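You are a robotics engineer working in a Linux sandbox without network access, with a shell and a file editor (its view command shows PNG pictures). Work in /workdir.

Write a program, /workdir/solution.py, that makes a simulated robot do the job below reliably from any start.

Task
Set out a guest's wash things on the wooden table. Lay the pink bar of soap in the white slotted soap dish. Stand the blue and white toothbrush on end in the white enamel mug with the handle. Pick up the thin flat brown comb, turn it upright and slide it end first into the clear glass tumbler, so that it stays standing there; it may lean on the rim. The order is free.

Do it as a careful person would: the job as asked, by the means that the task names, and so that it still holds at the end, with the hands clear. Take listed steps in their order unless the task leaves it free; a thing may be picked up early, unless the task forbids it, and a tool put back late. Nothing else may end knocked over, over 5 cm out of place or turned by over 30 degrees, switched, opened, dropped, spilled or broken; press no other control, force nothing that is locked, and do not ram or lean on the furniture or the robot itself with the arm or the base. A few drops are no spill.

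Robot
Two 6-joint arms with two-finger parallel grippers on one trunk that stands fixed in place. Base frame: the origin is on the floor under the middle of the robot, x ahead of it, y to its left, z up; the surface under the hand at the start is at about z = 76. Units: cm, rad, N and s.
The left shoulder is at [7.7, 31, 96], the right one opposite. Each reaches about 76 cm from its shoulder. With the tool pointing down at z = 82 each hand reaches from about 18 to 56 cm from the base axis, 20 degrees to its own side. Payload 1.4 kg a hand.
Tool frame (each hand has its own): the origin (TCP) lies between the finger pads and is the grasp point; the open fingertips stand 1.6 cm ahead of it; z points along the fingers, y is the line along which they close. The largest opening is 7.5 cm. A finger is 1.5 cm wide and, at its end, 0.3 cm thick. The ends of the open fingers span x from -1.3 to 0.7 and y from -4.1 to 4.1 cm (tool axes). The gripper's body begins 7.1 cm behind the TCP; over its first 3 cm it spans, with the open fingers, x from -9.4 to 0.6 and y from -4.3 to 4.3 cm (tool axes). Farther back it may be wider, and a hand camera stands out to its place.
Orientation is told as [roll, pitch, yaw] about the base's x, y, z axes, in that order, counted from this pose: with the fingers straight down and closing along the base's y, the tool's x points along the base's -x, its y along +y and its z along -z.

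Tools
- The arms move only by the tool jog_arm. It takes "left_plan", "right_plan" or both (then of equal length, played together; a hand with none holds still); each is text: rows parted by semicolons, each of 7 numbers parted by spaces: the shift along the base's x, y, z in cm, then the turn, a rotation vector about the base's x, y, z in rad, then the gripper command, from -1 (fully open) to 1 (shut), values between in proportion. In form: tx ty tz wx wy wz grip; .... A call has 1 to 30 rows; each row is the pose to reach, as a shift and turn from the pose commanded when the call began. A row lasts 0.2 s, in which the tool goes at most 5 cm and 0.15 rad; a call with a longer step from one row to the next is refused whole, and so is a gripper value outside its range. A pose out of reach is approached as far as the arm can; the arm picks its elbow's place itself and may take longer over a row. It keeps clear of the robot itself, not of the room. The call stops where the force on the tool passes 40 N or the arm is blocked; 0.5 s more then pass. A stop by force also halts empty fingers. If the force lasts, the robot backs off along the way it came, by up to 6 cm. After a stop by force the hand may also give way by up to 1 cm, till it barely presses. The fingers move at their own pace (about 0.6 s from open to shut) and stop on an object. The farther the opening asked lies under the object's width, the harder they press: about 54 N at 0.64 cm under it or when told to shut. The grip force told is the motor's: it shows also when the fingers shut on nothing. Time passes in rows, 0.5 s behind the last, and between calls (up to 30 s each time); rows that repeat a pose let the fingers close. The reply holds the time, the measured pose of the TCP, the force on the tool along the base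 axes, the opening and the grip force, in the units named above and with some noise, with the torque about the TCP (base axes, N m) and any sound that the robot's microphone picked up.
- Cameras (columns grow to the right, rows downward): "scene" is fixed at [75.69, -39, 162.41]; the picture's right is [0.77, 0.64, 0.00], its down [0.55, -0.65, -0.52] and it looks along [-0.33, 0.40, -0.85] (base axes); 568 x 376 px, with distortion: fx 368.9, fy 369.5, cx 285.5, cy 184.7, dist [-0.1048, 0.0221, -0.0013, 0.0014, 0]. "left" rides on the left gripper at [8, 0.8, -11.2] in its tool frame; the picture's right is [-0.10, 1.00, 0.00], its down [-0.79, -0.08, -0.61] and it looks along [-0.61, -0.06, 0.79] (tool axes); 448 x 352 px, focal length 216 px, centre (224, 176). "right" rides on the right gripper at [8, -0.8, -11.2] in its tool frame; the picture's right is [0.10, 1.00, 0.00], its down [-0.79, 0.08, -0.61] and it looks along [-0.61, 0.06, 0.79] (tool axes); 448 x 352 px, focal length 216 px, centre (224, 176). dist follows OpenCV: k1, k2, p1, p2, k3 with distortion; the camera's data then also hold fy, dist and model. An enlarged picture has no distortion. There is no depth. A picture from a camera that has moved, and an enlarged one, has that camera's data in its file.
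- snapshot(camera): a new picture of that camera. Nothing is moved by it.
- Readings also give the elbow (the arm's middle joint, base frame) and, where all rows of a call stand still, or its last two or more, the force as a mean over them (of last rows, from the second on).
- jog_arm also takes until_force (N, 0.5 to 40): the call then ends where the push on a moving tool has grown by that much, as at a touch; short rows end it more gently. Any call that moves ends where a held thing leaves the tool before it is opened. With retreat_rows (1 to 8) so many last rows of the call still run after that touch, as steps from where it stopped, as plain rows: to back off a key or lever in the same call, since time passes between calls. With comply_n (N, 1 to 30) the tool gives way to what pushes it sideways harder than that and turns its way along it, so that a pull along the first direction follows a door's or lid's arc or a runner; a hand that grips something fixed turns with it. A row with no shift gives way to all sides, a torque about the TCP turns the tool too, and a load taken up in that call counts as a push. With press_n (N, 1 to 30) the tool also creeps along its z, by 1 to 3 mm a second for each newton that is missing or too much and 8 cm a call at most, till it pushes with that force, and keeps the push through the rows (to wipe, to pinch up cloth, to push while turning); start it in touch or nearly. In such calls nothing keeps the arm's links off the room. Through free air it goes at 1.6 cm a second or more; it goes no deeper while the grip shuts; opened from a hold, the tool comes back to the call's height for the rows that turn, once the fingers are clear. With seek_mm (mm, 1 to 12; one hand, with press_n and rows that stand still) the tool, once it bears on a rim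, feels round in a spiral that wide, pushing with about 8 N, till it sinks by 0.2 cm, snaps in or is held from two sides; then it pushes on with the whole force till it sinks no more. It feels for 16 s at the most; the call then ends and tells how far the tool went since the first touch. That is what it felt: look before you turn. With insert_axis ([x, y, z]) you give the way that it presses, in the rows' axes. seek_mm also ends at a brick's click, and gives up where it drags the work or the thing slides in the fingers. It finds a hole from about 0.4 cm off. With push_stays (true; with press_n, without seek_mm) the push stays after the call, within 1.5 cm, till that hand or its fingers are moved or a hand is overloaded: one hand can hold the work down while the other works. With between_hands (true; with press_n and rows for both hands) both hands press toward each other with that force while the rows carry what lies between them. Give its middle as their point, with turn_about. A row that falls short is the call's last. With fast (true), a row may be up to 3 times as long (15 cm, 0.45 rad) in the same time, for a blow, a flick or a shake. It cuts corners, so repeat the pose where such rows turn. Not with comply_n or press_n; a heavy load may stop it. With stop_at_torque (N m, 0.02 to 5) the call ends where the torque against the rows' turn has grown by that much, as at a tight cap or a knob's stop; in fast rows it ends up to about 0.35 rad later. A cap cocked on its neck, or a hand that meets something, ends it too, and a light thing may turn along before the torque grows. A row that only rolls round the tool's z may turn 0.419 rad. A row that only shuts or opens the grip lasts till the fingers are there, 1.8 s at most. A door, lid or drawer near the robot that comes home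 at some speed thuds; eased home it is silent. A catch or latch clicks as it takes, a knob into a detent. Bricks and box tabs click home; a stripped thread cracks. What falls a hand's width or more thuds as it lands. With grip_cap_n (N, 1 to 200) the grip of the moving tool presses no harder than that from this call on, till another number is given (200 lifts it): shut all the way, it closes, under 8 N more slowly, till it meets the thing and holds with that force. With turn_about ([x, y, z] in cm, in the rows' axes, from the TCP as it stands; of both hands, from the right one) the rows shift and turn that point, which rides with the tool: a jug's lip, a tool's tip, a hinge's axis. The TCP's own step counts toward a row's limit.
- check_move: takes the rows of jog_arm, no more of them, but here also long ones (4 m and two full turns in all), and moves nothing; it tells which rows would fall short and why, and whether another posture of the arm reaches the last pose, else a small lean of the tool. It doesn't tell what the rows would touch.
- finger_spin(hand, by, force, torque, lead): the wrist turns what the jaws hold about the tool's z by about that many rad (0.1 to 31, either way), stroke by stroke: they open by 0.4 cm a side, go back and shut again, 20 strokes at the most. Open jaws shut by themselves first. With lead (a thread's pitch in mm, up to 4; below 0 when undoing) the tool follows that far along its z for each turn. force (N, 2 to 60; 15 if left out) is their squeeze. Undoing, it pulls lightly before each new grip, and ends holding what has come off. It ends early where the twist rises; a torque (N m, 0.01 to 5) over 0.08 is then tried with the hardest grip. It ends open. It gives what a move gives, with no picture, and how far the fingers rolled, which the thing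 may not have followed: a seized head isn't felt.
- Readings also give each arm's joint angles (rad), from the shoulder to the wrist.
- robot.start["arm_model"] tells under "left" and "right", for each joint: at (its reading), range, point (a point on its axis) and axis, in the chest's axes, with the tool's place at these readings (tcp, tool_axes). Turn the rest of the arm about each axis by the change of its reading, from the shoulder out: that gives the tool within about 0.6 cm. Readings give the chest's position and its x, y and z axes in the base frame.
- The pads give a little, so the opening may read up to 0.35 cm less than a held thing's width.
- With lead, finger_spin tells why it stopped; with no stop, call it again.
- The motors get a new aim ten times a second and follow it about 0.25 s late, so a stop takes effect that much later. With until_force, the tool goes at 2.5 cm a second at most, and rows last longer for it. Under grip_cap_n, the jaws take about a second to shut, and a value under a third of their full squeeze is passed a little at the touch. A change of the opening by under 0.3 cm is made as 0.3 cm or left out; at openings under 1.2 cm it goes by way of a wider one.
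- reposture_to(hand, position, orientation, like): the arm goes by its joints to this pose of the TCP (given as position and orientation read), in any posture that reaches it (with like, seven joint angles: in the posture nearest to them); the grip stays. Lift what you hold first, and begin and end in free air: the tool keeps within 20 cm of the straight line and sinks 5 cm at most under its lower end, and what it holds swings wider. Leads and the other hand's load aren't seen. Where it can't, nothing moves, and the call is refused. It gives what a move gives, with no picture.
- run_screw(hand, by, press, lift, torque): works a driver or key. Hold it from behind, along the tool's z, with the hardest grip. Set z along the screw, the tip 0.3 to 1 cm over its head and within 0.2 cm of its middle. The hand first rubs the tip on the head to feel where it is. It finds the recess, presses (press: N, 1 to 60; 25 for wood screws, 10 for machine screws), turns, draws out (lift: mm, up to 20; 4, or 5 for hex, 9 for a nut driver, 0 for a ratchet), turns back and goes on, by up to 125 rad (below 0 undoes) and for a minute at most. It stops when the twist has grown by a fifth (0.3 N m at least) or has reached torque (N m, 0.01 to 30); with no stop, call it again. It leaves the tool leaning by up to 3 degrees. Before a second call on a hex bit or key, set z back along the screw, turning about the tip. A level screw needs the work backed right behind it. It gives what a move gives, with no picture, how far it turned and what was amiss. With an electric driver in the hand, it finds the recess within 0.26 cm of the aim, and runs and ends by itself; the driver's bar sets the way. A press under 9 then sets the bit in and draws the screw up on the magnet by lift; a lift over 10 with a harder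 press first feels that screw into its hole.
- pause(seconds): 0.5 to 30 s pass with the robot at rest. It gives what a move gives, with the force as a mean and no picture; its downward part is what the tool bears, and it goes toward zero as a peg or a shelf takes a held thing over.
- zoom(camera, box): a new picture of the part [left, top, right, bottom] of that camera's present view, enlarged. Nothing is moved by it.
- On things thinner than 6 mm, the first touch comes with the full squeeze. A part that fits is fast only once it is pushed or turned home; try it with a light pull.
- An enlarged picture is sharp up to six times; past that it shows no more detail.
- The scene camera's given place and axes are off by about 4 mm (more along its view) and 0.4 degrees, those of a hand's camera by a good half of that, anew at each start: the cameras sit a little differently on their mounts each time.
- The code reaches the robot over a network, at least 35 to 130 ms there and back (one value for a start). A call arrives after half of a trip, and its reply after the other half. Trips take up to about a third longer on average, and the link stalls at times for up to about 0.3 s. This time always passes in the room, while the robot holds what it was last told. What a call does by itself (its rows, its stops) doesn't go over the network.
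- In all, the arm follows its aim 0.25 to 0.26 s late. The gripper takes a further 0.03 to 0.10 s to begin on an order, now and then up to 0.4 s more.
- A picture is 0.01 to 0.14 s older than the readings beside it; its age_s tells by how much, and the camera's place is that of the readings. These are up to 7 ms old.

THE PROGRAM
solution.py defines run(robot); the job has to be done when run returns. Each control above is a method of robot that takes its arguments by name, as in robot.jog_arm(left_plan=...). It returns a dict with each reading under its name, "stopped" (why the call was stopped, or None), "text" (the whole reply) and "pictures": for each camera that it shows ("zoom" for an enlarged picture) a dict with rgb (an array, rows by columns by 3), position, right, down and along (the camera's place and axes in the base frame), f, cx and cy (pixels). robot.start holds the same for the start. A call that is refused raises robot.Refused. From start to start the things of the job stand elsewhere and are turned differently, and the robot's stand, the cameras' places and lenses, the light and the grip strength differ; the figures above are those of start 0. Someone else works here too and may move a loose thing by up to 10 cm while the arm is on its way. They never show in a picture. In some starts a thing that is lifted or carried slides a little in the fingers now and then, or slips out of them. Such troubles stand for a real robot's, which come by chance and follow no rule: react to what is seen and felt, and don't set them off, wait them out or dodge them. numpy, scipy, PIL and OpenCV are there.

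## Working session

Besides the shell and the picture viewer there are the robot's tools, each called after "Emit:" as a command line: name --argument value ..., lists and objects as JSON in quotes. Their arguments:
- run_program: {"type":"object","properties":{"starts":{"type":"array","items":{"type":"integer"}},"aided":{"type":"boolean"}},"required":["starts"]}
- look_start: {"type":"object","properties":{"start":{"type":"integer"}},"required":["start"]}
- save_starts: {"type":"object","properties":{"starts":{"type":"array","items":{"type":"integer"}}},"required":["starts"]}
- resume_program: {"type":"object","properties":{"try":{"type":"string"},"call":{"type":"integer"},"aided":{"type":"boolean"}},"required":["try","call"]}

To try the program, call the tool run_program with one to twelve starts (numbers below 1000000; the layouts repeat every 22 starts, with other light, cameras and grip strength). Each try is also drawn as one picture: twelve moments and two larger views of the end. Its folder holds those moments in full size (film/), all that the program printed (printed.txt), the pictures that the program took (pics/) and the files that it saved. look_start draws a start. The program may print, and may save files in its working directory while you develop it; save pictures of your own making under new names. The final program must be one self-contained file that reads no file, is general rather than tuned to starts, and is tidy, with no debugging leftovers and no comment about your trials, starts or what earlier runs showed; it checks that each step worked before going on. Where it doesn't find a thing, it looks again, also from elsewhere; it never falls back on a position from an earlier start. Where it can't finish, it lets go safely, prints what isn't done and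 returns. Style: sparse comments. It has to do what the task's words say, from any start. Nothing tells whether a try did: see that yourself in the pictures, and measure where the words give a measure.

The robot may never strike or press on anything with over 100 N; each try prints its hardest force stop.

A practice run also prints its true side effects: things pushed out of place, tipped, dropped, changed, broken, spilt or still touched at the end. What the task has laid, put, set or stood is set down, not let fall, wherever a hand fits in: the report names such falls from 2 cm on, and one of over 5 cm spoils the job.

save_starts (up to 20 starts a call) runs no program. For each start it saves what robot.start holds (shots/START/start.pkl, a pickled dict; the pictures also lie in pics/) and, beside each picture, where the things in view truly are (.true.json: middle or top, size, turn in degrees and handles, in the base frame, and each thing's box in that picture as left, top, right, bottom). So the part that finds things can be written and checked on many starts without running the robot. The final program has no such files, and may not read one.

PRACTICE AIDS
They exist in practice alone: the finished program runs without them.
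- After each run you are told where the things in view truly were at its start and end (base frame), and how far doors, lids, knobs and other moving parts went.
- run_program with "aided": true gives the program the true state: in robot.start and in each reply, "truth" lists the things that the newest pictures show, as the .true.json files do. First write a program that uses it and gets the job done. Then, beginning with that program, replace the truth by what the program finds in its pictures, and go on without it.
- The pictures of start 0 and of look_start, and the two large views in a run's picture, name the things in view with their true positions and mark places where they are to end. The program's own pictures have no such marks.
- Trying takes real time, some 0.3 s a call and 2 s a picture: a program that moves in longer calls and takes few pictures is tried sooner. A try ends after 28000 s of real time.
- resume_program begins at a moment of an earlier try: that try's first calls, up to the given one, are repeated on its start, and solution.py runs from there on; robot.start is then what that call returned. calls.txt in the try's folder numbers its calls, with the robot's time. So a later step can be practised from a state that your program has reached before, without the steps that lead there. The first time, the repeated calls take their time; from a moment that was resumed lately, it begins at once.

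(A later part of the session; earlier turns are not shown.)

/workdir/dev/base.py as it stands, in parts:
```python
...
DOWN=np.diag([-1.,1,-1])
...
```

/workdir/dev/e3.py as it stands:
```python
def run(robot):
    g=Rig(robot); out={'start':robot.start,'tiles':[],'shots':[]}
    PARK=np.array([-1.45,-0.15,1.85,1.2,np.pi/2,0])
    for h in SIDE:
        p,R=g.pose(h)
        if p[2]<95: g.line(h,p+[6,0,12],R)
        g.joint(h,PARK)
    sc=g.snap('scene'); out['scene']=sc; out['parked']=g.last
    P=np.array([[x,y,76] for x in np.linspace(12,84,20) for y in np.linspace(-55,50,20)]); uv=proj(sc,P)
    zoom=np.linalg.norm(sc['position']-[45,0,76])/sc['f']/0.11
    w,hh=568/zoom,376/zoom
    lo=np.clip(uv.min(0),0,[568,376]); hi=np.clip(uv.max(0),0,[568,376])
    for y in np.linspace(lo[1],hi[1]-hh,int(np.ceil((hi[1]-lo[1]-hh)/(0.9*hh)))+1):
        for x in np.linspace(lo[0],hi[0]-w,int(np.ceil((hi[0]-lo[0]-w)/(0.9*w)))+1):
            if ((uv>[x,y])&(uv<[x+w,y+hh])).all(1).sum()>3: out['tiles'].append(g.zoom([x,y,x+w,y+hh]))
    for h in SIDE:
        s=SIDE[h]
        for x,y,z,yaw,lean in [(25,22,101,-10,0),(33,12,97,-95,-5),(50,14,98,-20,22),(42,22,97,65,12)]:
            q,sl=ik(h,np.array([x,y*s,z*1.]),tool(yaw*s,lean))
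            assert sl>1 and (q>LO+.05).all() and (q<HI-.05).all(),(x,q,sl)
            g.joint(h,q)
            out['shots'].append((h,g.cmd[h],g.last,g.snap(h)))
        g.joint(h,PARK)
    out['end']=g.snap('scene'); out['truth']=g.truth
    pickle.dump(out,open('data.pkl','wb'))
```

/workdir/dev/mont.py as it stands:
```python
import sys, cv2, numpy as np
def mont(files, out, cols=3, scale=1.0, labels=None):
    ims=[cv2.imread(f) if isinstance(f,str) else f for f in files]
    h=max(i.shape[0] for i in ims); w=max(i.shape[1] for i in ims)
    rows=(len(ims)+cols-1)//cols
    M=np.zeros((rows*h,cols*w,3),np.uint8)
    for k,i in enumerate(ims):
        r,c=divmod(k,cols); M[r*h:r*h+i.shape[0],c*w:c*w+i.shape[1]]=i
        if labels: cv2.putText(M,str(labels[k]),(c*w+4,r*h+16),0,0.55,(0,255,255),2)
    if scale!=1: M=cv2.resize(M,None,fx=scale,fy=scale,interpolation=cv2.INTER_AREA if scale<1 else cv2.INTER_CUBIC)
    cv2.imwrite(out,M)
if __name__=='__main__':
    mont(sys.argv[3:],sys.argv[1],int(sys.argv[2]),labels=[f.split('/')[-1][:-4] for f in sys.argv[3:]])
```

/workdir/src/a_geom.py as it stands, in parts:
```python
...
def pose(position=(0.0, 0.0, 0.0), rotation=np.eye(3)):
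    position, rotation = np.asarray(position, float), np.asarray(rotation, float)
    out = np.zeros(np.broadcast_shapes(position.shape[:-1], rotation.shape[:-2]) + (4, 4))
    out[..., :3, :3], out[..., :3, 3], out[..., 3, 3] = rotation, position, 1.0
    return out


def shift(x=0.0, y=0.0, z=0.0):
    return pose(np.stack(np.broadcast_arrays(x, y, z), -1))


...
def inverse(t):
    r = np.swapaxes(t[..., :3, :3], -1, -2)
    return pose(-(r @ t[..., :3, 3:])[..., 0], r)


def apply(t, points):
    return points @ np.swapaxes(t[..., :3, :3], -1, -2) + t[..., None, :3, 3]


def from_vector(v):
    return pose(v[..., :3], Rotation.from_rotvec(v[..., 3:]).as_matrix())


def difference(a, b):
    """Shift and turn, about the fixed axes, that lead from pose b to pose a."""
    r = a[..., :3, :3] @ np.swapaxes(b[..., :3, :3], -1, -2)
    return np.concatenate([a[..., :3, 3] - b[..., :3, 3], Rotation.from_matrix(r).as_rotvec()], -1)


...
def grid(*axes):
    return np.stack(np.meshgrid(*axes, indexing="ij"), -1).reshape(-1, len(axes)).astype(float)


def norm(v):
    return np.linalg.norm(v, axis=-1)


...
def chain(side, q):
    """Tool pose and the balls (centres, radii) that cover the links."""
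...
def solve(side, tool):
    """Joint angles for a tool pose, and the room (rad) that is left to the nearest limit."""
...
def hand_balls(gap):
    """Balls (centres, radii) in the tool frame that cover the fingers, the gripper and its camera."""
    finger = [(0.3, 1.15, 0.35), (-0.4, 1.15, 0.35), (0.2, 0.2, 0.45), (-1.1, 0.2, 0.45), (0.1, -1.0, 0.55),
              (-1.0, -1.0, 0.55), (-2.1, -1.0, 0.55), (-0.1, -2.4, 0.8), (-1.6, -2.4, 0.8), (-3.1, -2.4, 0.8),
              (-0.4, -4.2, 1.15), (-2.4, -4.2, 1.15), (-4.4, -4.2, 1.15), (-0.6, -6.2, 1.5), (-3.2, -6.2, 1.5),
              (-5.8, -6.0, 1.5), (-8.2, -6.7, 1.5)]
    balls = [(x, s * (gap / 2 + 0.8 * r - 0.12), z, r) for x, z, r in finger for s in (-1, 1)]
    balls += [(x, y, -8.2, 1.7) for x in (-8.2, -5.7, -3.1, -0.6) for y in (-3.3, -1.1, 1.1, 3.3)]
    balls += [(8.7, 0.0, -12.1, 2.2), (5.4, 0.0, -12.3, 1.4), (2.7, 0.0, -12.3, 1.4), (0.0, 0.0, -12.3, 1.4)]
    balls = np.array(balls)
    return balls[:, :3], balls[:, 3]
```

```bash
cd /workdir; cat > src/b_view.py <<'E'

# ---------------------------------------------------------------- pictures

def blur(image, sigma):
    return cv2.GaussianBlur(image, (0, 0), sigma)


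def disc(size):
    return cv2.getStructuringElement(cv2.MORPH_ELLIPSE, (size, size))


def ramp(value, low, high):
    return np.clip((value - low) / (high - low), 0.0, 1.0)


def wood_mask(rgb):
    r, g, b = cv2.split(blur(rgb, 1.2) + 2.0)
    hue = (g - b) / np.maximum(r - b, 1.0)
    return ((r - b) / r > 0.25) & (hue > 0.28) & (hue < 0.78) & (r > 25)


def grain_of(rgb):
    """Log brightness, with a good part of the white glare taken out."""
    return np.log(np.maximum(rgb @ np.float32([0.6, 0.4, -0.5]), 0.0) + 8.0)


class View:
    """A picture, the pose of its camera and the pixels that the robot does not hide."""

    def __init__(self, picture):
        self.rgb = np.asarray(picture["rgb"], np.float32)
        axes = np.stack([picture["right"], picture["down"], picture["along"]], 1)
        self.camera = pose(picture["position"], Rotation.from_matrix(axes).as_matrix())
        self.focal = np.array([picture["f"], picture.get("fy", picture["f"])])
        self.centre = np.array([picture["cx"], picture["cy"]]) - 0.5
        self.radial = picture.get("dist", (0.0, 0.0))[:2]
        self.size = np.array(self.rgb.shape[1::-1])
        self.clear = np.ones(self.rgb.shape[:2], np.float32)

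    def project(self, points):
        d = (points - self.camera[:3, 3]) @ self.camera[:3, :3]
        xy = d[..., :2] / np.maximum(d[..., 2:], 1e-2)
        if any(self.radial):
            r2 = np.minimum((xy ** 2).sum(-1, keepdims=True), 1.5)
            xy = xy * (1 + self.radial[0] * r2 + self.radial[1] * r2 ** 2)
        return np.where(d[..., 2:] > 0.5, np.clip(self.centre + self.focal * xy, -9e3, 9e3), -9e3), d[..., 2]

    def sample(self, image, points):
        uv = self.project(points)[0].astype(np.float32)
        return cv2.remap(image, uv, None, cv2.INTER_LINEAR)

    def hide(self, centres, radii):
        for uv, depth, radius in zip(*self.project(centres), radii):
            if depth > radius + 0.5 and np.abs(uv).max() < 5e3:
                slant = np.hypot(1.0, norm((uv - self.centre) / self.focal))
                size = self.focal[0] * radius * slant / np.sqrt(depth ** 2 - radius ** 2)
                cv2.circle(self.clear, (int(uv[0]), int(uv[1])), int(size) + 2, 0.0, -1)

    def rays(self, step, pad=0):
        u, v = np.meshgrid(*[(np.arange(-pad, n // step + pad) + 0.5) * step - 0.5 for n in self.size])
        return np.dstack([(u - self.centre[0]) / self.focal[0], (v - self.centre[1]) / self.focal[1],
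                          np.ones_like(u)]).astype(np.float32)


class Area:
    """A level rectangle of square cells; rows run along x and columns along y."""

    def __init__(self, low, high, cell):
        self.low, self.cell = np.array(low, float), cell
        self.shape = tuple(np.ceil((np.array(high) - self.low) / cell).astype(int))

    def points(self, z):
        xy = np.stack(np.indices(self.shape), -1) * self.cell + self.low
        return np.dstack([xy, np.full(self.shape, z)])

    def pixels(self, points):
        return ((points[..., :2] - self.low) / self.cell)[..., ::-1].astype(np.float32)

    def flatten(self, views, z):
        """The views laid onto the plane at height z, and where they cover it."""
        points = self.points(z)
        total, weight = np.zeros(self.shape + (3,), np.float32), np.zeros(self.shape, np.float32)
        for view in views:
            inner = cv2.distanceTransform(np.pad(view.clear, 1).astype(np.uint8), cv2.DIST_L2, 3)[1:-1, 1:-1]
            seen = view.sample(np.dstack([view.rgb, np.clip((inner - 1) / 20, 0, 1)]), points)
            total += seen[..., :3] * seen[..., 3:]
            weight += seen[..., 3]
        return total / np.maximum(weight, 1e-6)[..., None], weight > 0.02


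WORK_LOW, WORK_HIGH = (8.0, -62.0), (90.0, 60.0)


# ---------------------------------------------------------------- camera pose from the wood grain

def band_pass(image, mask, fine, coarse):
    mask = mask.astype(np.float32)

    def mean(values, sigma):
        return blur(values * mask, sigma) / (blur(mask, sigma) + 1e-4)

    detail = (mean(image, fine) - mean(image, coarse)) * mask
    power = mean(detail ** 2, 2 * coarse)
    return detail / np.sqrt(power + 0.5 * (power * mask).sum() / (mask.sum() + 1) + 1e-9)


def shrink(image, mask, step):
    size = (image.shape[1] // step, image.shape[0] // step)
    weight = cv2.resize(mask, size, interpolation=cv2.INTER_AREA)
    return cv2.resize(image * mask, size, interpolation=cv2.INTER_AREA) / np.maximum(weight, 1e-3), weight > 0.7


def bare_wood(rgb, seen, size):
    mask = cv2.morphologyEx((wood_mask(rgb) & seen).astype(np.uint8), cv2.MORPH_OPEN, disc(2 * size - 1))
    return cv2.erode(mask, disc(size)).astype(np.float32)


class GrainMap:
    def __init__(self, views):
        self.area = Area(WORK_LOW, WORK_HIGH, 0.1)
        rgb, seen = self.area.flatten(views, TABLE)
        mask = bare_wood(rgb, seen, 5)
        layers = np.dstack([grain_of(rgb) * mask, mask])
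        self.levels = {step: blur(layers, 0.75 * step) for step in (1, 2, 4)}

    def render(self, camera, rays, step):
        d = rays @ camera[:3, :3].T.astype(np.float32)
        depth = (TABLE - camera[2, 3]) / np.minimum(d[..., 2], -0.05)
        seen = cv2.remap(self.levels[step], self.area.pixels(camera[:3, 3] + depth[..., None] * d), None,
                         cv2.INTER_LINEAR)
        return seen[..., 0] / np.maximum(seen[..., 1], 1e-3), (seen[..., 1] > 0.7) & (d[..., 2] < -0.3), depth

    def align(self, view, grain, mask, camera, step, rounds):
        """Gauss-Newton steps on the camera's pose; gives the pose, the match and its uncertainty."""
        image, mask = shrink(grain, mask, step)
        rays, fine = view.rays(step), {4: 0.9, 2: 1.0, 1: 1.2}[step]
        prior = np.diag(1 / np.array([1.5, 1.5, 1.5, 0.07, 0.07, 0.07]) ** 2)
        for _ in range(rounds):
            model, covered, depth = self.render(camera, rays, step)
            both = mask & covered
            use = cv2.erode(both.astype(np.uint8), disc(3), borderValue=0) > 0
            if use.sum() * step ** 2 < 5000:
                return camera, 0.0, np.inf
            seen, model = (band_pass(i, both, fine, 4 * fine) for i in (image, model))
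            gy, gx = (g[use] * view.focal[0] / step for g in np.gradient(model))
            ray, seen, model = rays[use], seen[use], model[use]
            match = float(seen @ model / np.sqrt((seen @ seen) * (model @ model) + 1e-9))
            normal = np.stack([gx, gy, -gx * ray[:, 0] - gy * ray[:, 1]], 1) * max(match, 0.5)
            jacobian = np.hstack([normal / depth[use][:, None], np.cross(ray, normal)]).astype(float)
            error = seen - model * max(match, 0.5)
            weight = 1 / (1 + error ** 2)
            weight /= np.mean(weight * error ** 2) * 12 * fine ** 2
            moved = difference(inverse(view.camera) @ camera, np.eye(4))
            hessian = (jacobian.T * weight) @ jacobian + prior
            change = 1.3 * np.linalg.solve(hessian, (jacobian.T * weight) @ error - prior @ moved)
            camera = camera @ from_vector(change)
            if norm(change[:3]) < 0.006 * step and norm(change[3:]) < 0.0003 * step:
                break
        return camera, match, np.sqrt(np.trace(np.linalg.inv(hessian)[:3, :3]))

    def register(self, view, span):
        """The real pose of a camera that is turned by up to span degrees from view.camera, or None."""
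        grain, mask = grain_of(view.rgb), bare_wood(view.rgb, view.clear > 0, 3)
        image, used = shrink(grain, mask, 4)
        image, pad = band_pass(image, used, 0.9, 3.5), 24
        used[::2, 1::2] = used[1::2, ::2] = False
        if used.sum() < 200:
            return None
        model, covered, _ = self.render(view.camera, view.rays(4, pad), 4)
        model = np.dstack([band_pass(model, covered, 0.9, 3.5), covered.astype(np.float32)])
        tilts = np.arange(-span, span + 0.1)
        turns = np.radians(grid(tilts, tilts, 1.75 * np.arange(-(span // 2.5), span // 2.5 + 0.1)))
        rays, seen, scores = view.rays(4)[used], image[used], []
        for part in np.array_split(turns, len(turns) // 400 + 1):
            d = rays @ Rotation.from_rotvec(-part).as_matrix().astype(np.float32)
            uv = d[..., :2] / d[..., 2:] * view.focal / 4 + (view.centre + 0.5) / 4 + pad - 0.5
            value, cover = cv2.split(cv2.remap(model, uv.astype(np.float32), None, cv2.INTER_LINEAR))
            scores.append(value @ seen * np.sqrt(cover.mean(1) / ((value ** 2).sum(1) * (cover @ seen ** 2) + 1e-6)))
        scores, found = np.concatenate(scores), []
        for _ in range(4):
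            best = turns[np.argmax(scores)]
            found.append(self.align(view, grain, mask, view.camera @ from_vector(np.r_[0, 0, 0, best]), 4, 12))
            scores[norm(turns - best) < 0.05] = -1
        camera = max(found, key=lambda f: f[1])[0]
        for step, rounds in ((2, 12), (1, 6)):
            camera, match, spread = self.align(view, grain, mask, camera, step, rounds)
        return camera if match > 0.42 and spread < 0.25 else None


class Calibration:
    """Joint offsets, the map's offset from the base frame and the hand camera's mounting error."""

    SPREAD = np.repeat([0.012, 0.045, 0.7, 0.01, 0.17, 0.004], 3)
    NOISE = np.repeat([0.12, 0.005], 3)

    def __init__(self, side):
        self.side, self.samples = side, []
        self.set(np.zeros(18))

    def set(self, values):
        middle = shift(40.0, 0.0, TABLE)
        self.values, self.offsets = values, values[:6]
        self.frame = middle @ from_vector(values[6:12]) @ inverse(middle)
        self.mount = from_vector(values[12:])

    def tool(self, q):
        return self.frame @ chain(self.side, q + self.offsets)[0]

    def joints(self, tool):
        q, room = solve(self.side, inverse(self.frame) @ tool)
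        q = q - self.offsets
        return q, np.minimum(room, np.minimum(q - JOINT_LOW, JOINT_HIGH - q).min(-1))

    def add(self, q, seen):
        """Refit with one more tool pose as seen by the hand camera; the newest counts most."""
        self.samples.append((q, seen))
        angles, poses = (np.array(column) for column in zip(*self.samples))
        weight = np.r_[np.ones(len(angles) - 1), 2.5][:, None]

        def misfit(values):
            self.set(values)
            error = difference(poses, self.tool(angles) @ self.mount) / self.NOISE
            return np.r_[(weight * error / (1 + (error / 3) ** 2) ** 0.25).ravel(), values / self.SPREAD]

        self.set(optimize.least_squares(misfit, self.values, x_scale=self.SPREAD).x)

E
cat > dev/load.py <<'E'
import sys,glob,pickle,time,os
sys.path.insert(0,'/workdir/dev')
exec(''.join(open(f).read() for f in sorted(glob.glob('/workdir/src/*.py'))))
from kin import truth as _truth
from mont import mont
np.set_printoptions(precision=2,suppress=True,linewidth=200)
def truth(s):
    T=_truth(s)
    if s%22==15: T['soap dish']={'centre':[67.3,5.5,77.2],'yaw':104}
    out={}
    for k,n in [('soap','bar of soap'),('dish','soap dish'),('toothbrush','toothbrush'),('comb','comb'),('tumbler','tumbler')]:
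        out[k]=np.r_[T[n]['centre'][:2],np.radians(T[n]['yaw'])]
    y=np.radians(T['enamel mug']['yaw']); out['mug']=np.r_[np.array(T['enamel mug']['centre'][:2])-1.5*np.array([np.cos(y),np.sin(y)]),y]
    return out
def rd(r,h):
    return pose(r[h+'_position'],Rotation.from_euler('xyz',r[h+'_orientation']).as_matrix())@DOWN
def hide_robot(v,r,cal):
    for h in SIDES:
        q=solve(SIDES[h],rd(r,h))[0]
        t,c,rad=chain(SIDES[h],q+cal[h].offsets); hc,hr=hand_balls(r[h+'_finger_gap'])
        v.hide(apply(cal[h].frame,np.r_[c,apply(t,hc)]),np.r_[rad,hr])
def survey(run):
    if os.path.exists(run+'/sv.pkl'): 
        o=pickle.load(open(run+'/sv.pkl','rb'))
    else: o=None
    d=pickle.load(open(run+'/data.pkl','rb'))
    cal={h:Calibration(SIDES[h]) for h in SIDES}
    tiles=[View(t) for t in d['tiles']]
    for v in tiles: hide_robot(v,d['parked'],cal)
    hands=[]; cams=[]
    if o is None: M=GrainMap(tiles)
    for k,(h,c,r,p) in enumerate(d['shots']):
        v=View(p); t=rd(r,h); q=solve(SIDES[h],t)[0]; rel=inverse(t)@v.camera
        v.camera=cal[h].tool(q)@cal[h].mount@rel; pred=v.camera
        hide_robot(v,r,cal)
        cam=M.register(v,11 if len(cal[h].samples)<1 else 5) if o is None else o[k]
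        cams.append(cam)
        if cam is None: print(run,k,'FAIL'); continue
        if o is None: print(h[0],difference(cam@inverse(rel),pred@inverse(rel))*[1,1,1,57,57,57],end=' ' if k%4<3 else '\n')
        cal[h].add(q,cam@inverse(rel)); v.camera=cam; hands.append(v)
    pickle.dump(cams,open(run+'/sv.pkl','wb'))
    return tiles,hands,cal
RUNS=[(int(r.split('start')[1]),r) for r in sorted(glob.glob('/workdir/runs/008_*'),key=lambda r:int(r.split('start')[1]))]
E
cat > dev/t4.py <<'E'
exec(open('/workdir/dev/load.py').read())
ims=[];out=[]
for s,run in RUNS:
    tiles,hands,cal=survey(run); T=truth(s)
    A=Area((10,-48),(80,38),0.15); rgb,ok=A.flatten(tiles,76.0); ims.append(rgb[...,::-1].astype(np.uint8))
    if s==16: mont([(v.rgb*(0.4+0.6*v.clear[...,None])+60*(1-v.clear[...,None])*[1,0,0])[...,::-1].astype(np.uint8) for v in hands[:4]],'dev/m1.png',4)
mont(ims,'dev/m.png',3,1,[s for s,_ in RUNS])
E
python3 dev/t4.py | cut -c1-200 | head -30
```

```text
/workdir/runs/008_start1 0 FAIL
l [ 0.08 -1.27 -0.35 -1.81 -3.6   1.67] l [-0.13  0.3   0.02  0.43  0.11 -0.34] /workdir/runs/008_start1 3 FAIL
/workdir/runs/008_start1 4 FAIL
/workdir/runs/008_start1 5 FAIL
r [ 0.6   0.17 -0.67  0.01  2.75  2.28] r [ 0.03 -0.2  -0.15  0.68 -0.13 -0.43]
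/workdir/runs/008_start3 0 FAIL
l [-0.73 -1.06 -0.04 -1.38 -3.35 -0.95] l [-0.14  0.08 -0.26  0.28  0.07 -0.13] l [-0.11 -0.   -0.    0.11 -0.46 -0.04]
/workdir/runs/008_start3 4 FAIL
r [ 0.12 -1.71 -0.33 -3.9   3.44  0.48] r [-0.42  0.27  0.18  0.05  0.69  0.85] /workdir/runs/008_start3 7 FAIL
/workdir/runs/008_start6 0 FAIL
l [-0.41  1.47 -0.12  0.12  1.22  2.71] l [ 0.35 -0.36  0.18  0.11  0.35 -0.54] /workdir/runs/008_start6 3 FAIL
/workdir/runs/008_start6 4 FAIL
r [-0.76  0.86  0.29  1.84 -0.78 -2.45] r [-0.01 -0.06  0.11 -0.49  0.46  0.19] r [ 0.26  0.03 -0.04  0.36 -0.35  0.17]
/workdir/runs/008_start8 0 FAIL
l [-1.03  0.76  0.19  2.87 -0.87 -1.77] l [-0.42 -0.23 -0.09 -0.09  0.34 -0.44] l [ 0.21 -0.13 -0.01  0.62 -0.56  0.11]
/workdir/runs/008_start8 4 FAIL
r [-1.58  0.56 -0.56 -0.79  0.23  0.53] r [ 0.17 -0.31  0.14 -0.46  0.15  0.12] r [-0.32 -0.2   0.04 -0.16 -0.11  0.17]
/workdir/runs/008_start9 0 FAIL
l [ 1.28  0.64  0.21  1.91  0.08 -1.05] l [-0.69 -0.05 -0.16  0.23  0.3  -0.52] l [ 0.14 -0.18 -0.12 -0.1  -0.4   0.15]
/workdir/runs/008_start9 4 FAIL
r [ 0.79  0.86 -0.13  0.17 -2.22  1.57] r [-0.07  0.46 -0.23  0.3   0.5   0.54] /workdir/runs/008_start9 7 FAIL
/workdir/runs/008_start10 0 FAIL
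l [ 0.13  0.28 -0.18  1.86  0.56  0.15] l [-0.22 -0.32  0.08 -0.    0.49 -0.44] l [ 0.13  0.16 -0.05 -0.46 -0.38 -0.09]
/workdir/runs/008_start10 4 FAIL
r [-0.98  0.67 -0.76  4.01 -1.05 -3.09] r [ 0.09 -0.16  0.   -0.19 -0.05  0.57] r [ 0.19 -0.4   0.31  0.59  0.01  0.39]
l [-0.39 -0.42  1.03 -5.48 -3.6  -0.49] /workdir/runs/008_start11 1 FAIL
/workdir/runs/008_start11 2 FAIL
/workdir/runs/008_start11 3 FAIL
r [-0.24  0.3   0.02 -0.68 -1.9   1.11] /workdir/runs/008_start11 5 FAIL
/workdir/runs/008_start11 6 FAIL
```

View /workdir/dev/m.png

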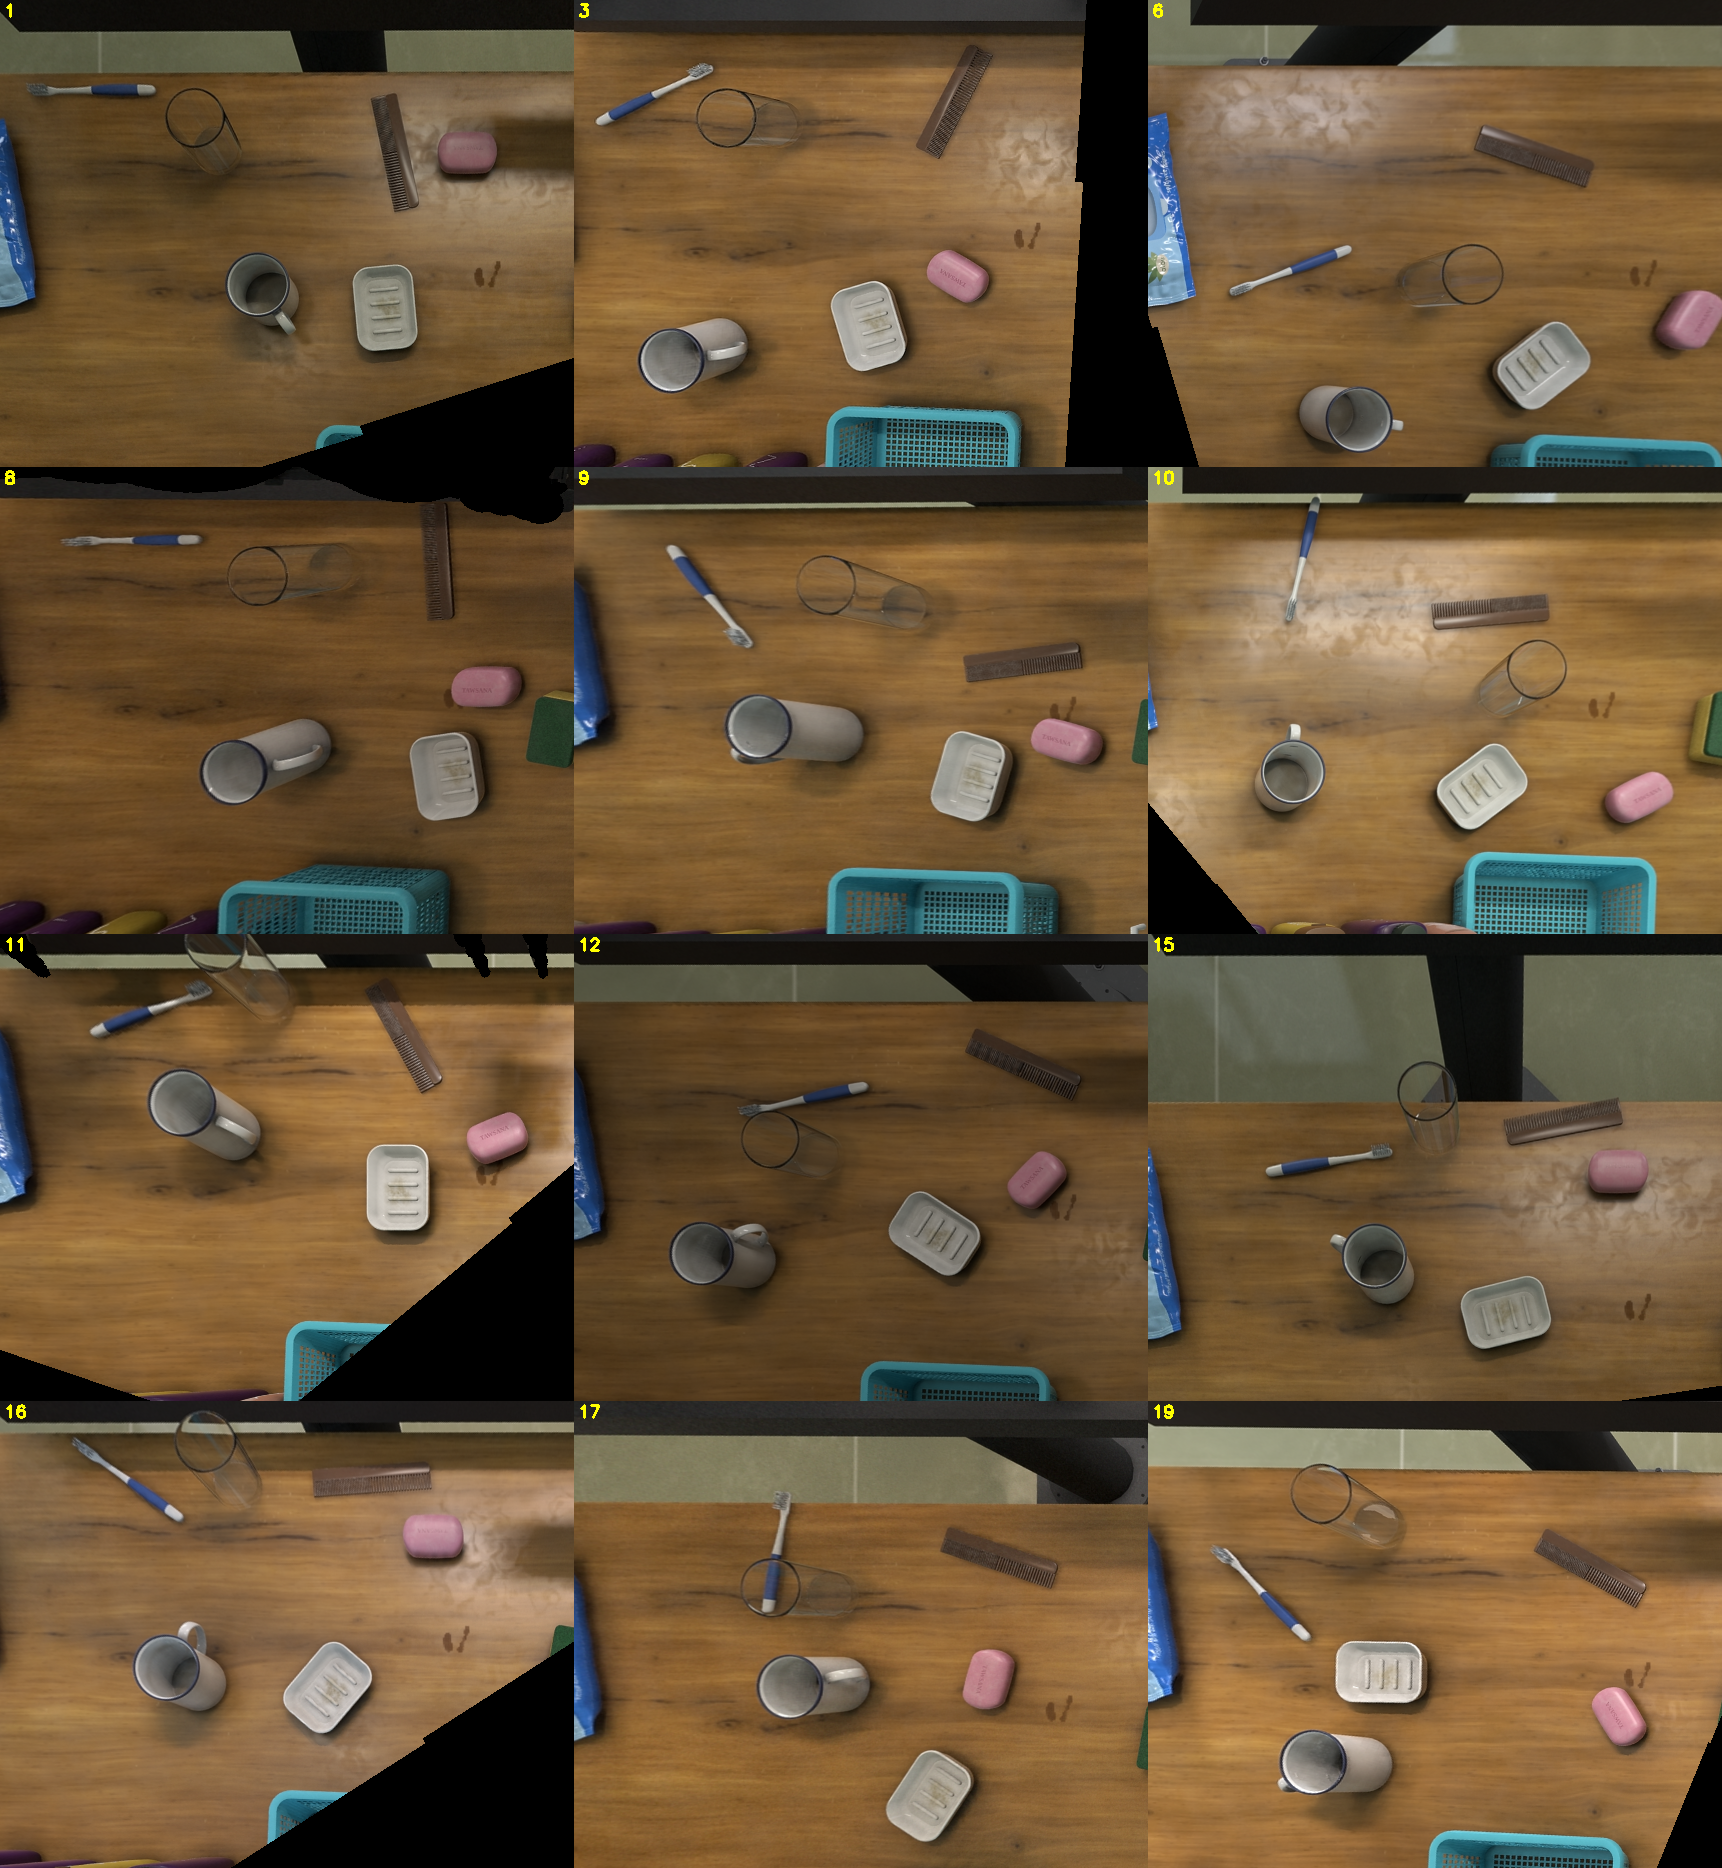

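View /workdir/dev/m1.png

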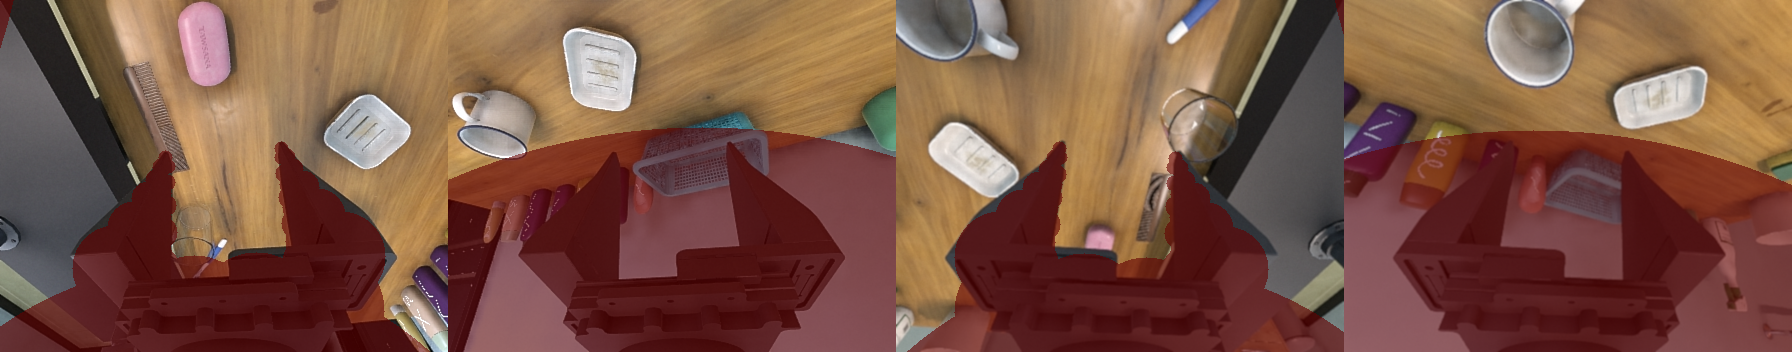

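```bash
cd /workdir; python3 - <<'E'
s=open('src/b_view.py').read()
a=s.index("    def hide(self"); b=s.index("    def rays(self")
s=s[:a]+'''    def hide(self, centres, radii):
        d = (centres - self.camera[:3, 3]) @ self.camera[:3, :3]
        ahead = (norm(d) > radii + 1.5) & (d[:, 2] > 0)
        rays = self.rays(2)
        reach = (rays / norm(rays)[..., None]) @ d[ahead].T.astype(np.float32)
        hidden = (reach > np.sqrt(norm(d[ahead]) ** 2 - (1.08 * radii[ahead]) ** 2)).any(-1)
        hidden = cv2.dilate(hidden.astype(np.uint8), disc(3))
        self.clear *= 1 - cv2.resize(hidden, tuple(self.size), interpolation=cv2.INTER_NEAREST)

'''+s[b:]
open('src/b_view.py','w').write(s)
s=open('src/a_geom.py').read()
s=s.replace("(-0.6, -6.2, 1.5), (-3.2, -6.2, 1.5),\n              (-5.8, -6.0, 1.5), (-8.2, -6.7, 1.5)]","(-0.4, -6.2, 1.6), (-3.0, -6.2, 1.6),\n              (-5.6, -6.0, 1.6), (-8.2, -6.7, 1.6)]")
open('src/a_geom.py','w').write(s)
E
rm runs/008*/sv.pkl; python3 dev/t4.py | cut -c1-200 | head -30
cat > dev/t5.py <<'E'
exec(open('/workdir/dev/load.py').read())
for s,run in RUNS[::2]:
    tiles,hands,cal=survey(run); T=truth(s)
    for nm,vs in [('scene',tiles),('L',hands[:4]),('R',hands[4:])]:
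        w=np.median(np.concatenate([v.rgb[wood_mask(v.rgb)] for v in vs]),0); o=[]
        for k,z,dx in [('dish',77,3.9),('soap',79,0),('comb',76.4,0),('toothbrush',76.8,-3.5),('toothbrush',76.7,-8.3)]:
            c=T[k][:2]+dx*np.array([np.cos(T[k][2]),np.sin(T[k][2])])
            c=apply(cal['left' if c[1]>0 else 'right'].frame,np.r_[c,z][None])[0]
            r=0.25 if k=='toothbrush' else 1
            rgb,ok=Area(c[:2]-r,c[:2]+r,0.1).flatten(vs,z)
            o.append(np.median(rgb[ok],0).astype(int).tolist() if ok.any() else None)
        print(s,nm,w.astype(int),o,[int(np.median(v.rgb[wood_mask(v.rgb)][:,0])) for v in vs[:4]])
E
python3 dev/t5.py
```

```text
l [ 0.73 -0.78 -0.46 -0.59 -4.03  1.53] l [-0.43 -0.2  -0.07  0.09  0.03  0.2 ] l [-0.26  0.33  0.    0.56  0.23 -0.28] l [-0.09  0.12  0.01 -0.1  -0.09 -0.11]
r [ 0.98  0.26 -0.35  1.04  2.65  1.25] r [-0.3  -0.13 -0.05 -0.55 -0.31 -0.05] r [-0.14 -0.36  0.33 -0.39  0.28  0.57] r [-0.02 -0.11 -0.09  0.21  0.08 -0.07]
l [-0.7  -0.46 -0.09 -0.25 -4.06 -0.99] l [-0.1  -0.22 -0.27  0.09  0.21  0.1 ] l [-0.06 -0.26 -0.31  0.12  0.39 -0.02] l [-0.09 -0.02 -0.07 -0.06 -0.28 -0.07]
r [-0.75 -1.42 -0.09 -1.84  4.51  0.61] r [ 0.51  0.11 -0.14 -0.65 -0.05 -0.13] r [-0.24  0.56  0.06  0.03  0.75  0.72] r [0.2  0.14 0.17 0.67 0.49 0.08]
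l [-0.15  1.12  0.23 -0.36  1.16  2.74] l [-0.28  0.04 -0.37  0.06  0.32 -0.04] l [ 0.11 -0.38  0.09  0.09  0.44 -0.41] l [ 0.08  0.04 -0.04 -0.03 -0.01 -0.11]
r [-0.39  1.1   0.62  1.59 -1.22 -2.27] r [-0.12 -0.1  -0.29 -0.01 -0.1  -0.12] r [-0.11 -0.08  0.02 -0.32  0.4   0.07] r [ 0.15 -0.04 -0.1   0.38 -0.13  0.19]
l [-1.41  0.9   0.21  2.6  -0.09 -1.76] l [-0.12 -0.07 -0.31  0.34 -0.02  0.1 ] l [-0.45 -0.38 -0.2  -0.14  0.49 -0.27] l [ 0.    0.01 -0.19 -0.02 -0.48 -0.11]
r [-1.51  0.12 -0.68 -0.24 -0.26  0.66] r [-0.24  0.51 -0.02 -0.49  0.54 -0.14] r [ 0.2   0.01  0.03 -0.62  0.48  0.06] r [-0.2  -0.18 -0.03  0.04 -0.16  0.2 ]
l [ 0.48  0.53  0.09  1.84  0.35 -0.97] l [ 0.64  0.24  0.07  0.13  0.34 -0.  ] l [-0.41 -0.22 -0.17  0.05  0.61 -0.47] l [ 0.05 -0.17  0.06 -0.24 -0.01  0.03]
r [ 1.07  0.54 -0.24 -0.26 -2.03  1.59] r [-0.18 -0.09  0.07 -0.33 -0.42 -0.06] r [-0.22  0.18 -0.28  0.06  0.25  0.42] r [-0.08  0.23  0.16  0.55  0.25  0.02]
l [ 0.06 -0.04 -0.31  1.15  0.89  0.03] l [0.03 0.26 0.16 0.48 0.15 0.15] l [-0.28 -0.12 -0.    0.23  0.61 -0.28] l [-0.    0.12 -0.04 -0.33 -0.32 -0.03]
r [-0.03  0.75 -0.34  3.51 -2.37 -2.89] r [-0.55 -0.05 -0.4   0.01  0.2  -0.06] r [-0.2  -0.12 -0.12 -0.27  0.03  0.38] r [-0.1  -0.17  0.23  0.34  0.17  0.05]
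l [-0.39 -0.42  1.03 -5.48 -3.6  -0.49] l [ 1.17 -0.17 -0.83 -0.03  0.33 -0.08] l [-1.22  0.15  0.54  0.73  0.04 -0.26] l [ 0.07  0.21 -0.17 -0.36  0.27  0.4 ]
r [-0.24  0.3   0.02 -0.68 -1.9   1.11] r [ 0.12 -0.03 -0.05  0.28 -0.25 -0.26] r [-0.17  0.44 -0.42  0.27  0.17  1.18] /workdir/runs/008_start11 7 FAIL
l [-0.25  0.27  0.4   1.15 -0.77 -2.3 ] l [ 0.34  0.33 -0.13  0.28  0.25  0.15] l [-0.3  -0.39 -0.35 -0.03  0.23 -0.37] l [ 0.09 -0.18  0.02 -0.09  0.15 -0.07]
r [ 0.27 -0.02  0.49 -0.27 -0.83  2.95] r [-0.09  0.16 -0.26 -0.06 -0.06 -0.06] r [-0.12 -0.04 -0.02 -0.37  0.42  0.35] r [0.01 0.11 0.03 0.28 0.43 0.09]
l [-0.06 -0.53  0.   -1.09 -5.15  2.74] l [-0.49 -0.37 -0.15  0.52  0.24  0.32] l [-0.01  0.07 -0.43  0.49 -0.04 -0.28] l [-0.07 -0.04 -0.01 -0.34 -0.25 -0.  ]
r [ 0.59 -0.77 -0.16 -2.25  1.75  0.23] r [-0.21  0.21 -0.11 -0.55 -0.32  0.06] r [ 0.02  0.34  0.32 -0.02  0.66  0.36] r [-0.18 -0.06  0.01  0.11  0.07  0.17]
l [-0.6  -0.21  0.23 -1.28 -3.3   0.77] l [-0.01 -0.18 -0.28  0.19  0.42  0.12] l [ 0.05 -0.11 -0.26  0.21  0.29 -0.22] l [ 0.05 -0.11  0.06 -0.09 -0.24 -0.02]
r [-0.05 -0.52  0.26 -1.19  0.16  1.73] r [ 0.08  0.33 -0.14 -0.41  0.07 -0.09] r [ 0.06  0.28 -0.09 -0.15  0.54  0.42] r [0.02 0.03 0.03 0.07 0.04 0.01]
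l [ 0.53 -0.39 -0.71 -0.22 -4.4   0.02] l [-0.4  -0.35  0.02  0.3   0.13  0.31] l [-0.13 -0.26 -0.16  0.5   0.18 -0.18] l [-0.21  0.25  0.07 -0.45  0.07 -0.19]
r [-0.31  0.24  0.42  2.83 -3.15 -0.33] r [ 0.31  0.1  -0.31 -0.06  0.16 -0.18] r [-0.43  0.   -0.2  -0.46  0.21  0.2 ] r [-0.02  0.13 -0.03  0.38 -0.27  0.12]
l [ 0.37 -0.06 -0.14 -1.85 -2.63  4.72] l [-0.71 -0.27 -0.24  0.39 -0.09  0.24] l [-0.2   0.07 -0.05  0.31  0.14 -0.31] l [ 0.03 -0.03  0.08 -0.14 -0.2  -0.03]
r [-0.05  0.28  0.12 -0.75 -0.81  1.27] r [ 0.32  0.15 -0.34 -0.16 -0.52 -0.03] r [-0.28  0.05  0.22 -0.31  0.69  0.28] r [-0.11  0.22 -0.19  0.2  -0.14  0.12]
1 scene [106  79  43] [[148, 146, 131], [130, 95, 96], [68, 58, 48], [30, 43, 67], [112, 112, 101]] [91, 99, 115, 106]
1 L [95 66 32] [[125, 116, 100], [136, 89, 87], [62, 46, 33], None, [120, 107, 89]] [99, 97, 93, 93]
1 R [103  76  42] [[157, 152, 140], [131, 88, 93], [67, 52, 39], [41, 51, 79], [137, 132, 121]] [103, 97, 110, 101]
6 scene [124  93  55] [[159, 160, 155], [169, 117, 133], [72, 57, 46], [95, 74, 58], [112, 85, 53]] [121, 119, 129, 123]
6 L [113  84  48] [[133, 133, 127], [142, 99, 113], [73, 60, 49], [87, 68, 55], [97, 71, 41]] [113, 113, 114, 114]
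6 R [110  80  45] [[151, 146, 139], [167, 112, 125], [55, 42, 34], [56, 50, 50], [84, 68, 50]] [105, 105, 116, 116]
9 scene [122  90  51] [[169, 166, 156], [180, 125, 137], [80, 65, 52], [59, 75, 116], [182, 179, 170]] [120, 131, 124, 119]
9 L [141 104  59] [[173, 169, 157], [195, 136, 149], [89, 72, 57], None, None] [140, 135, 141, 150]
9 R [138 100  56] [[191, 182, 169], [210, 144, 153], [88, 68, 52], [73, 88, 128], [182, 173, 162]] [133, 139, 143, 141]
/workdir/runs/008_start11 7 FAIL
11 scene [142 103  58] [[136, 136, 126], [175, 121, 130], [108, 80, 61], [49, 66, 106], [173, 170, 163]] [139, 143, 142, 149]
11 L [145 109  62] [None, None, None, [85, 96, 110], [148, 148, 139]] [145, 156, 158, 121]
11 R [143 110  67] [[139, 141, 133], [182, 134, 143], [115, 92, 74], None, None] [143, 145, 134]
15 scene [113  85  49] [[121, 120, 109], [160, 115, 119], [97, 80, 65], [26, 25, 27], [51, 39, 21]] [101, 112, 133, 111]
15 L [116  88  49] [[126, 124, 114], [160, 113, 122], [73, 58, 42], [107, 82, 52], [110, 84, 51]] [116, 120, 118, 113]
15 R [128  98  56] [[157, 157, 145], [202, 141, 154], [82, 65, 49], [95, 75, 52], [112, 85, 48]] [135, 118, 135, 122]
17 scene [137  97  53] [[167, 159, 145], [193, 131, 139], [82, 62, 46], [64, 74, 101], [171, 166, 157]] [133, 129, 142, 142]
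17 L [141 101  57] [[160, 154, 141], [179, 121, 130], [92, 72, 56], [68, 76, 108], [82, 84, 107]] [143, 131, 148, 141]
17 R [121  88  48] [[161, 154, 142], [180, 121, 130], [73, 55, 39], [46, 60, 95], [91, 97, 111]] [116, 108, 130, 128]
```

```bash
cd /workdir; cat runs/008_start11/printed.txt; python3 - <<'E'
exec(open('/workdir/dev/load.py').read())
d=pickle.load(open('runs/008_start11/data.pkl','rb'))
print(d['parked']['text'])
for h,c,r,p in d['shots']: print(h,c[0],r[h+'_position'],r[h+'_joint angles'],r['time_s'])
mont([s[3]['rgb'][...,::-1] for s in d['shots']],'dev/m1.png',4)
E
```

```text
time_s: 3.3
left_position: [24.84, 31.77, 87.94]
left_orientation: [0.237, -0.675, -0.323]
left_contact_force: [-1.3, -2.4, -2.9]
left_wrist_torque: [0.03, -0.05, 0.04]
left_finger_gap: 7.49
left_grip_force: 0.1
left_joint angles: [-0.016, -0.888, 0.0, 2.848, 0.473, 1.59, -0.262]
left_elbow: [-12.49, 29.69, 112.69]
right_position: [24.55, -31.97, 87.67]
right_orientation: [-0.208, -0.662, 0.295]
right_contact_force: [-0.6, 2.4, -2.2]
right_wrist_torque: [0.01, -0.06, -0.05]
right_finger_gap: 7.49
right_grip_force: 0.1
right_joint angles: [-0.051, -0.878, 0.0, 2.847, 0.483, 1.562, -0.271]
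right_elbow: [-12.3, -29.09, 112.91]
right hand out of reach, approached as far as the arm can: row 1 (row 1: the arm would meet the robot's body; short by 1.7 cm and 0.087 rad)
right joints allow a turn about the tool's z of: [0.0, -1.396]
chest position: [0.01, -0.0, 95.99]
chest axes: [[1.0, 0.0, 0.0], [0.0, 1.0, 0.0], [0.0, 0.0, 1.0]]
left [ 25.  22. 101.] [41.28, -0.41, 89.07] [0.557, 0.658, 0.0, 1.354, 0.911, 0.902, -1.14] 7.5
left [33. 12. 97.] [42.98, -2.02, 88.47] [0.569, 1.065, 0.0, 0.641, 1.518, 0.89, -1.6] 9.1
left [50. 14. 98.] [60.02, -0.23, 90.19] [0.459, 0.737, 0.0, 1.518, -0.215, 1.295, -0.325] 12.3
left [42. 22. 97.] [51.96, 7.99, 88.33] [0.656, 0.792, 0.0, 1.251, 0.784, 2.473, 1.096] 15.7
right [ 25. -22. 101.] [40.77, 0.32, 88.68] [0.564, 0.651, 0.0, 1.379, 0.901, 0.913, -1.127] 22.7
right [ 33. -12.  97.] [42.64, 1.72, 88.09] [0.571, 1.066, 0.0, 0.649, 1.529, 0.902, -1.602] 24.3
right [ 50. -14.  98.] [59.74, 0.2, 89.69] [0.456, 0.742, 0.0, 1.52, -0.204, 1.278, -0.319] 27.5
right [ 42. -22.  97.] [51.65, -8.31, 87.86] [0.651, 0.759, 0.0, 1.328, 0.716, 2.452, 1.077] 30.9
```

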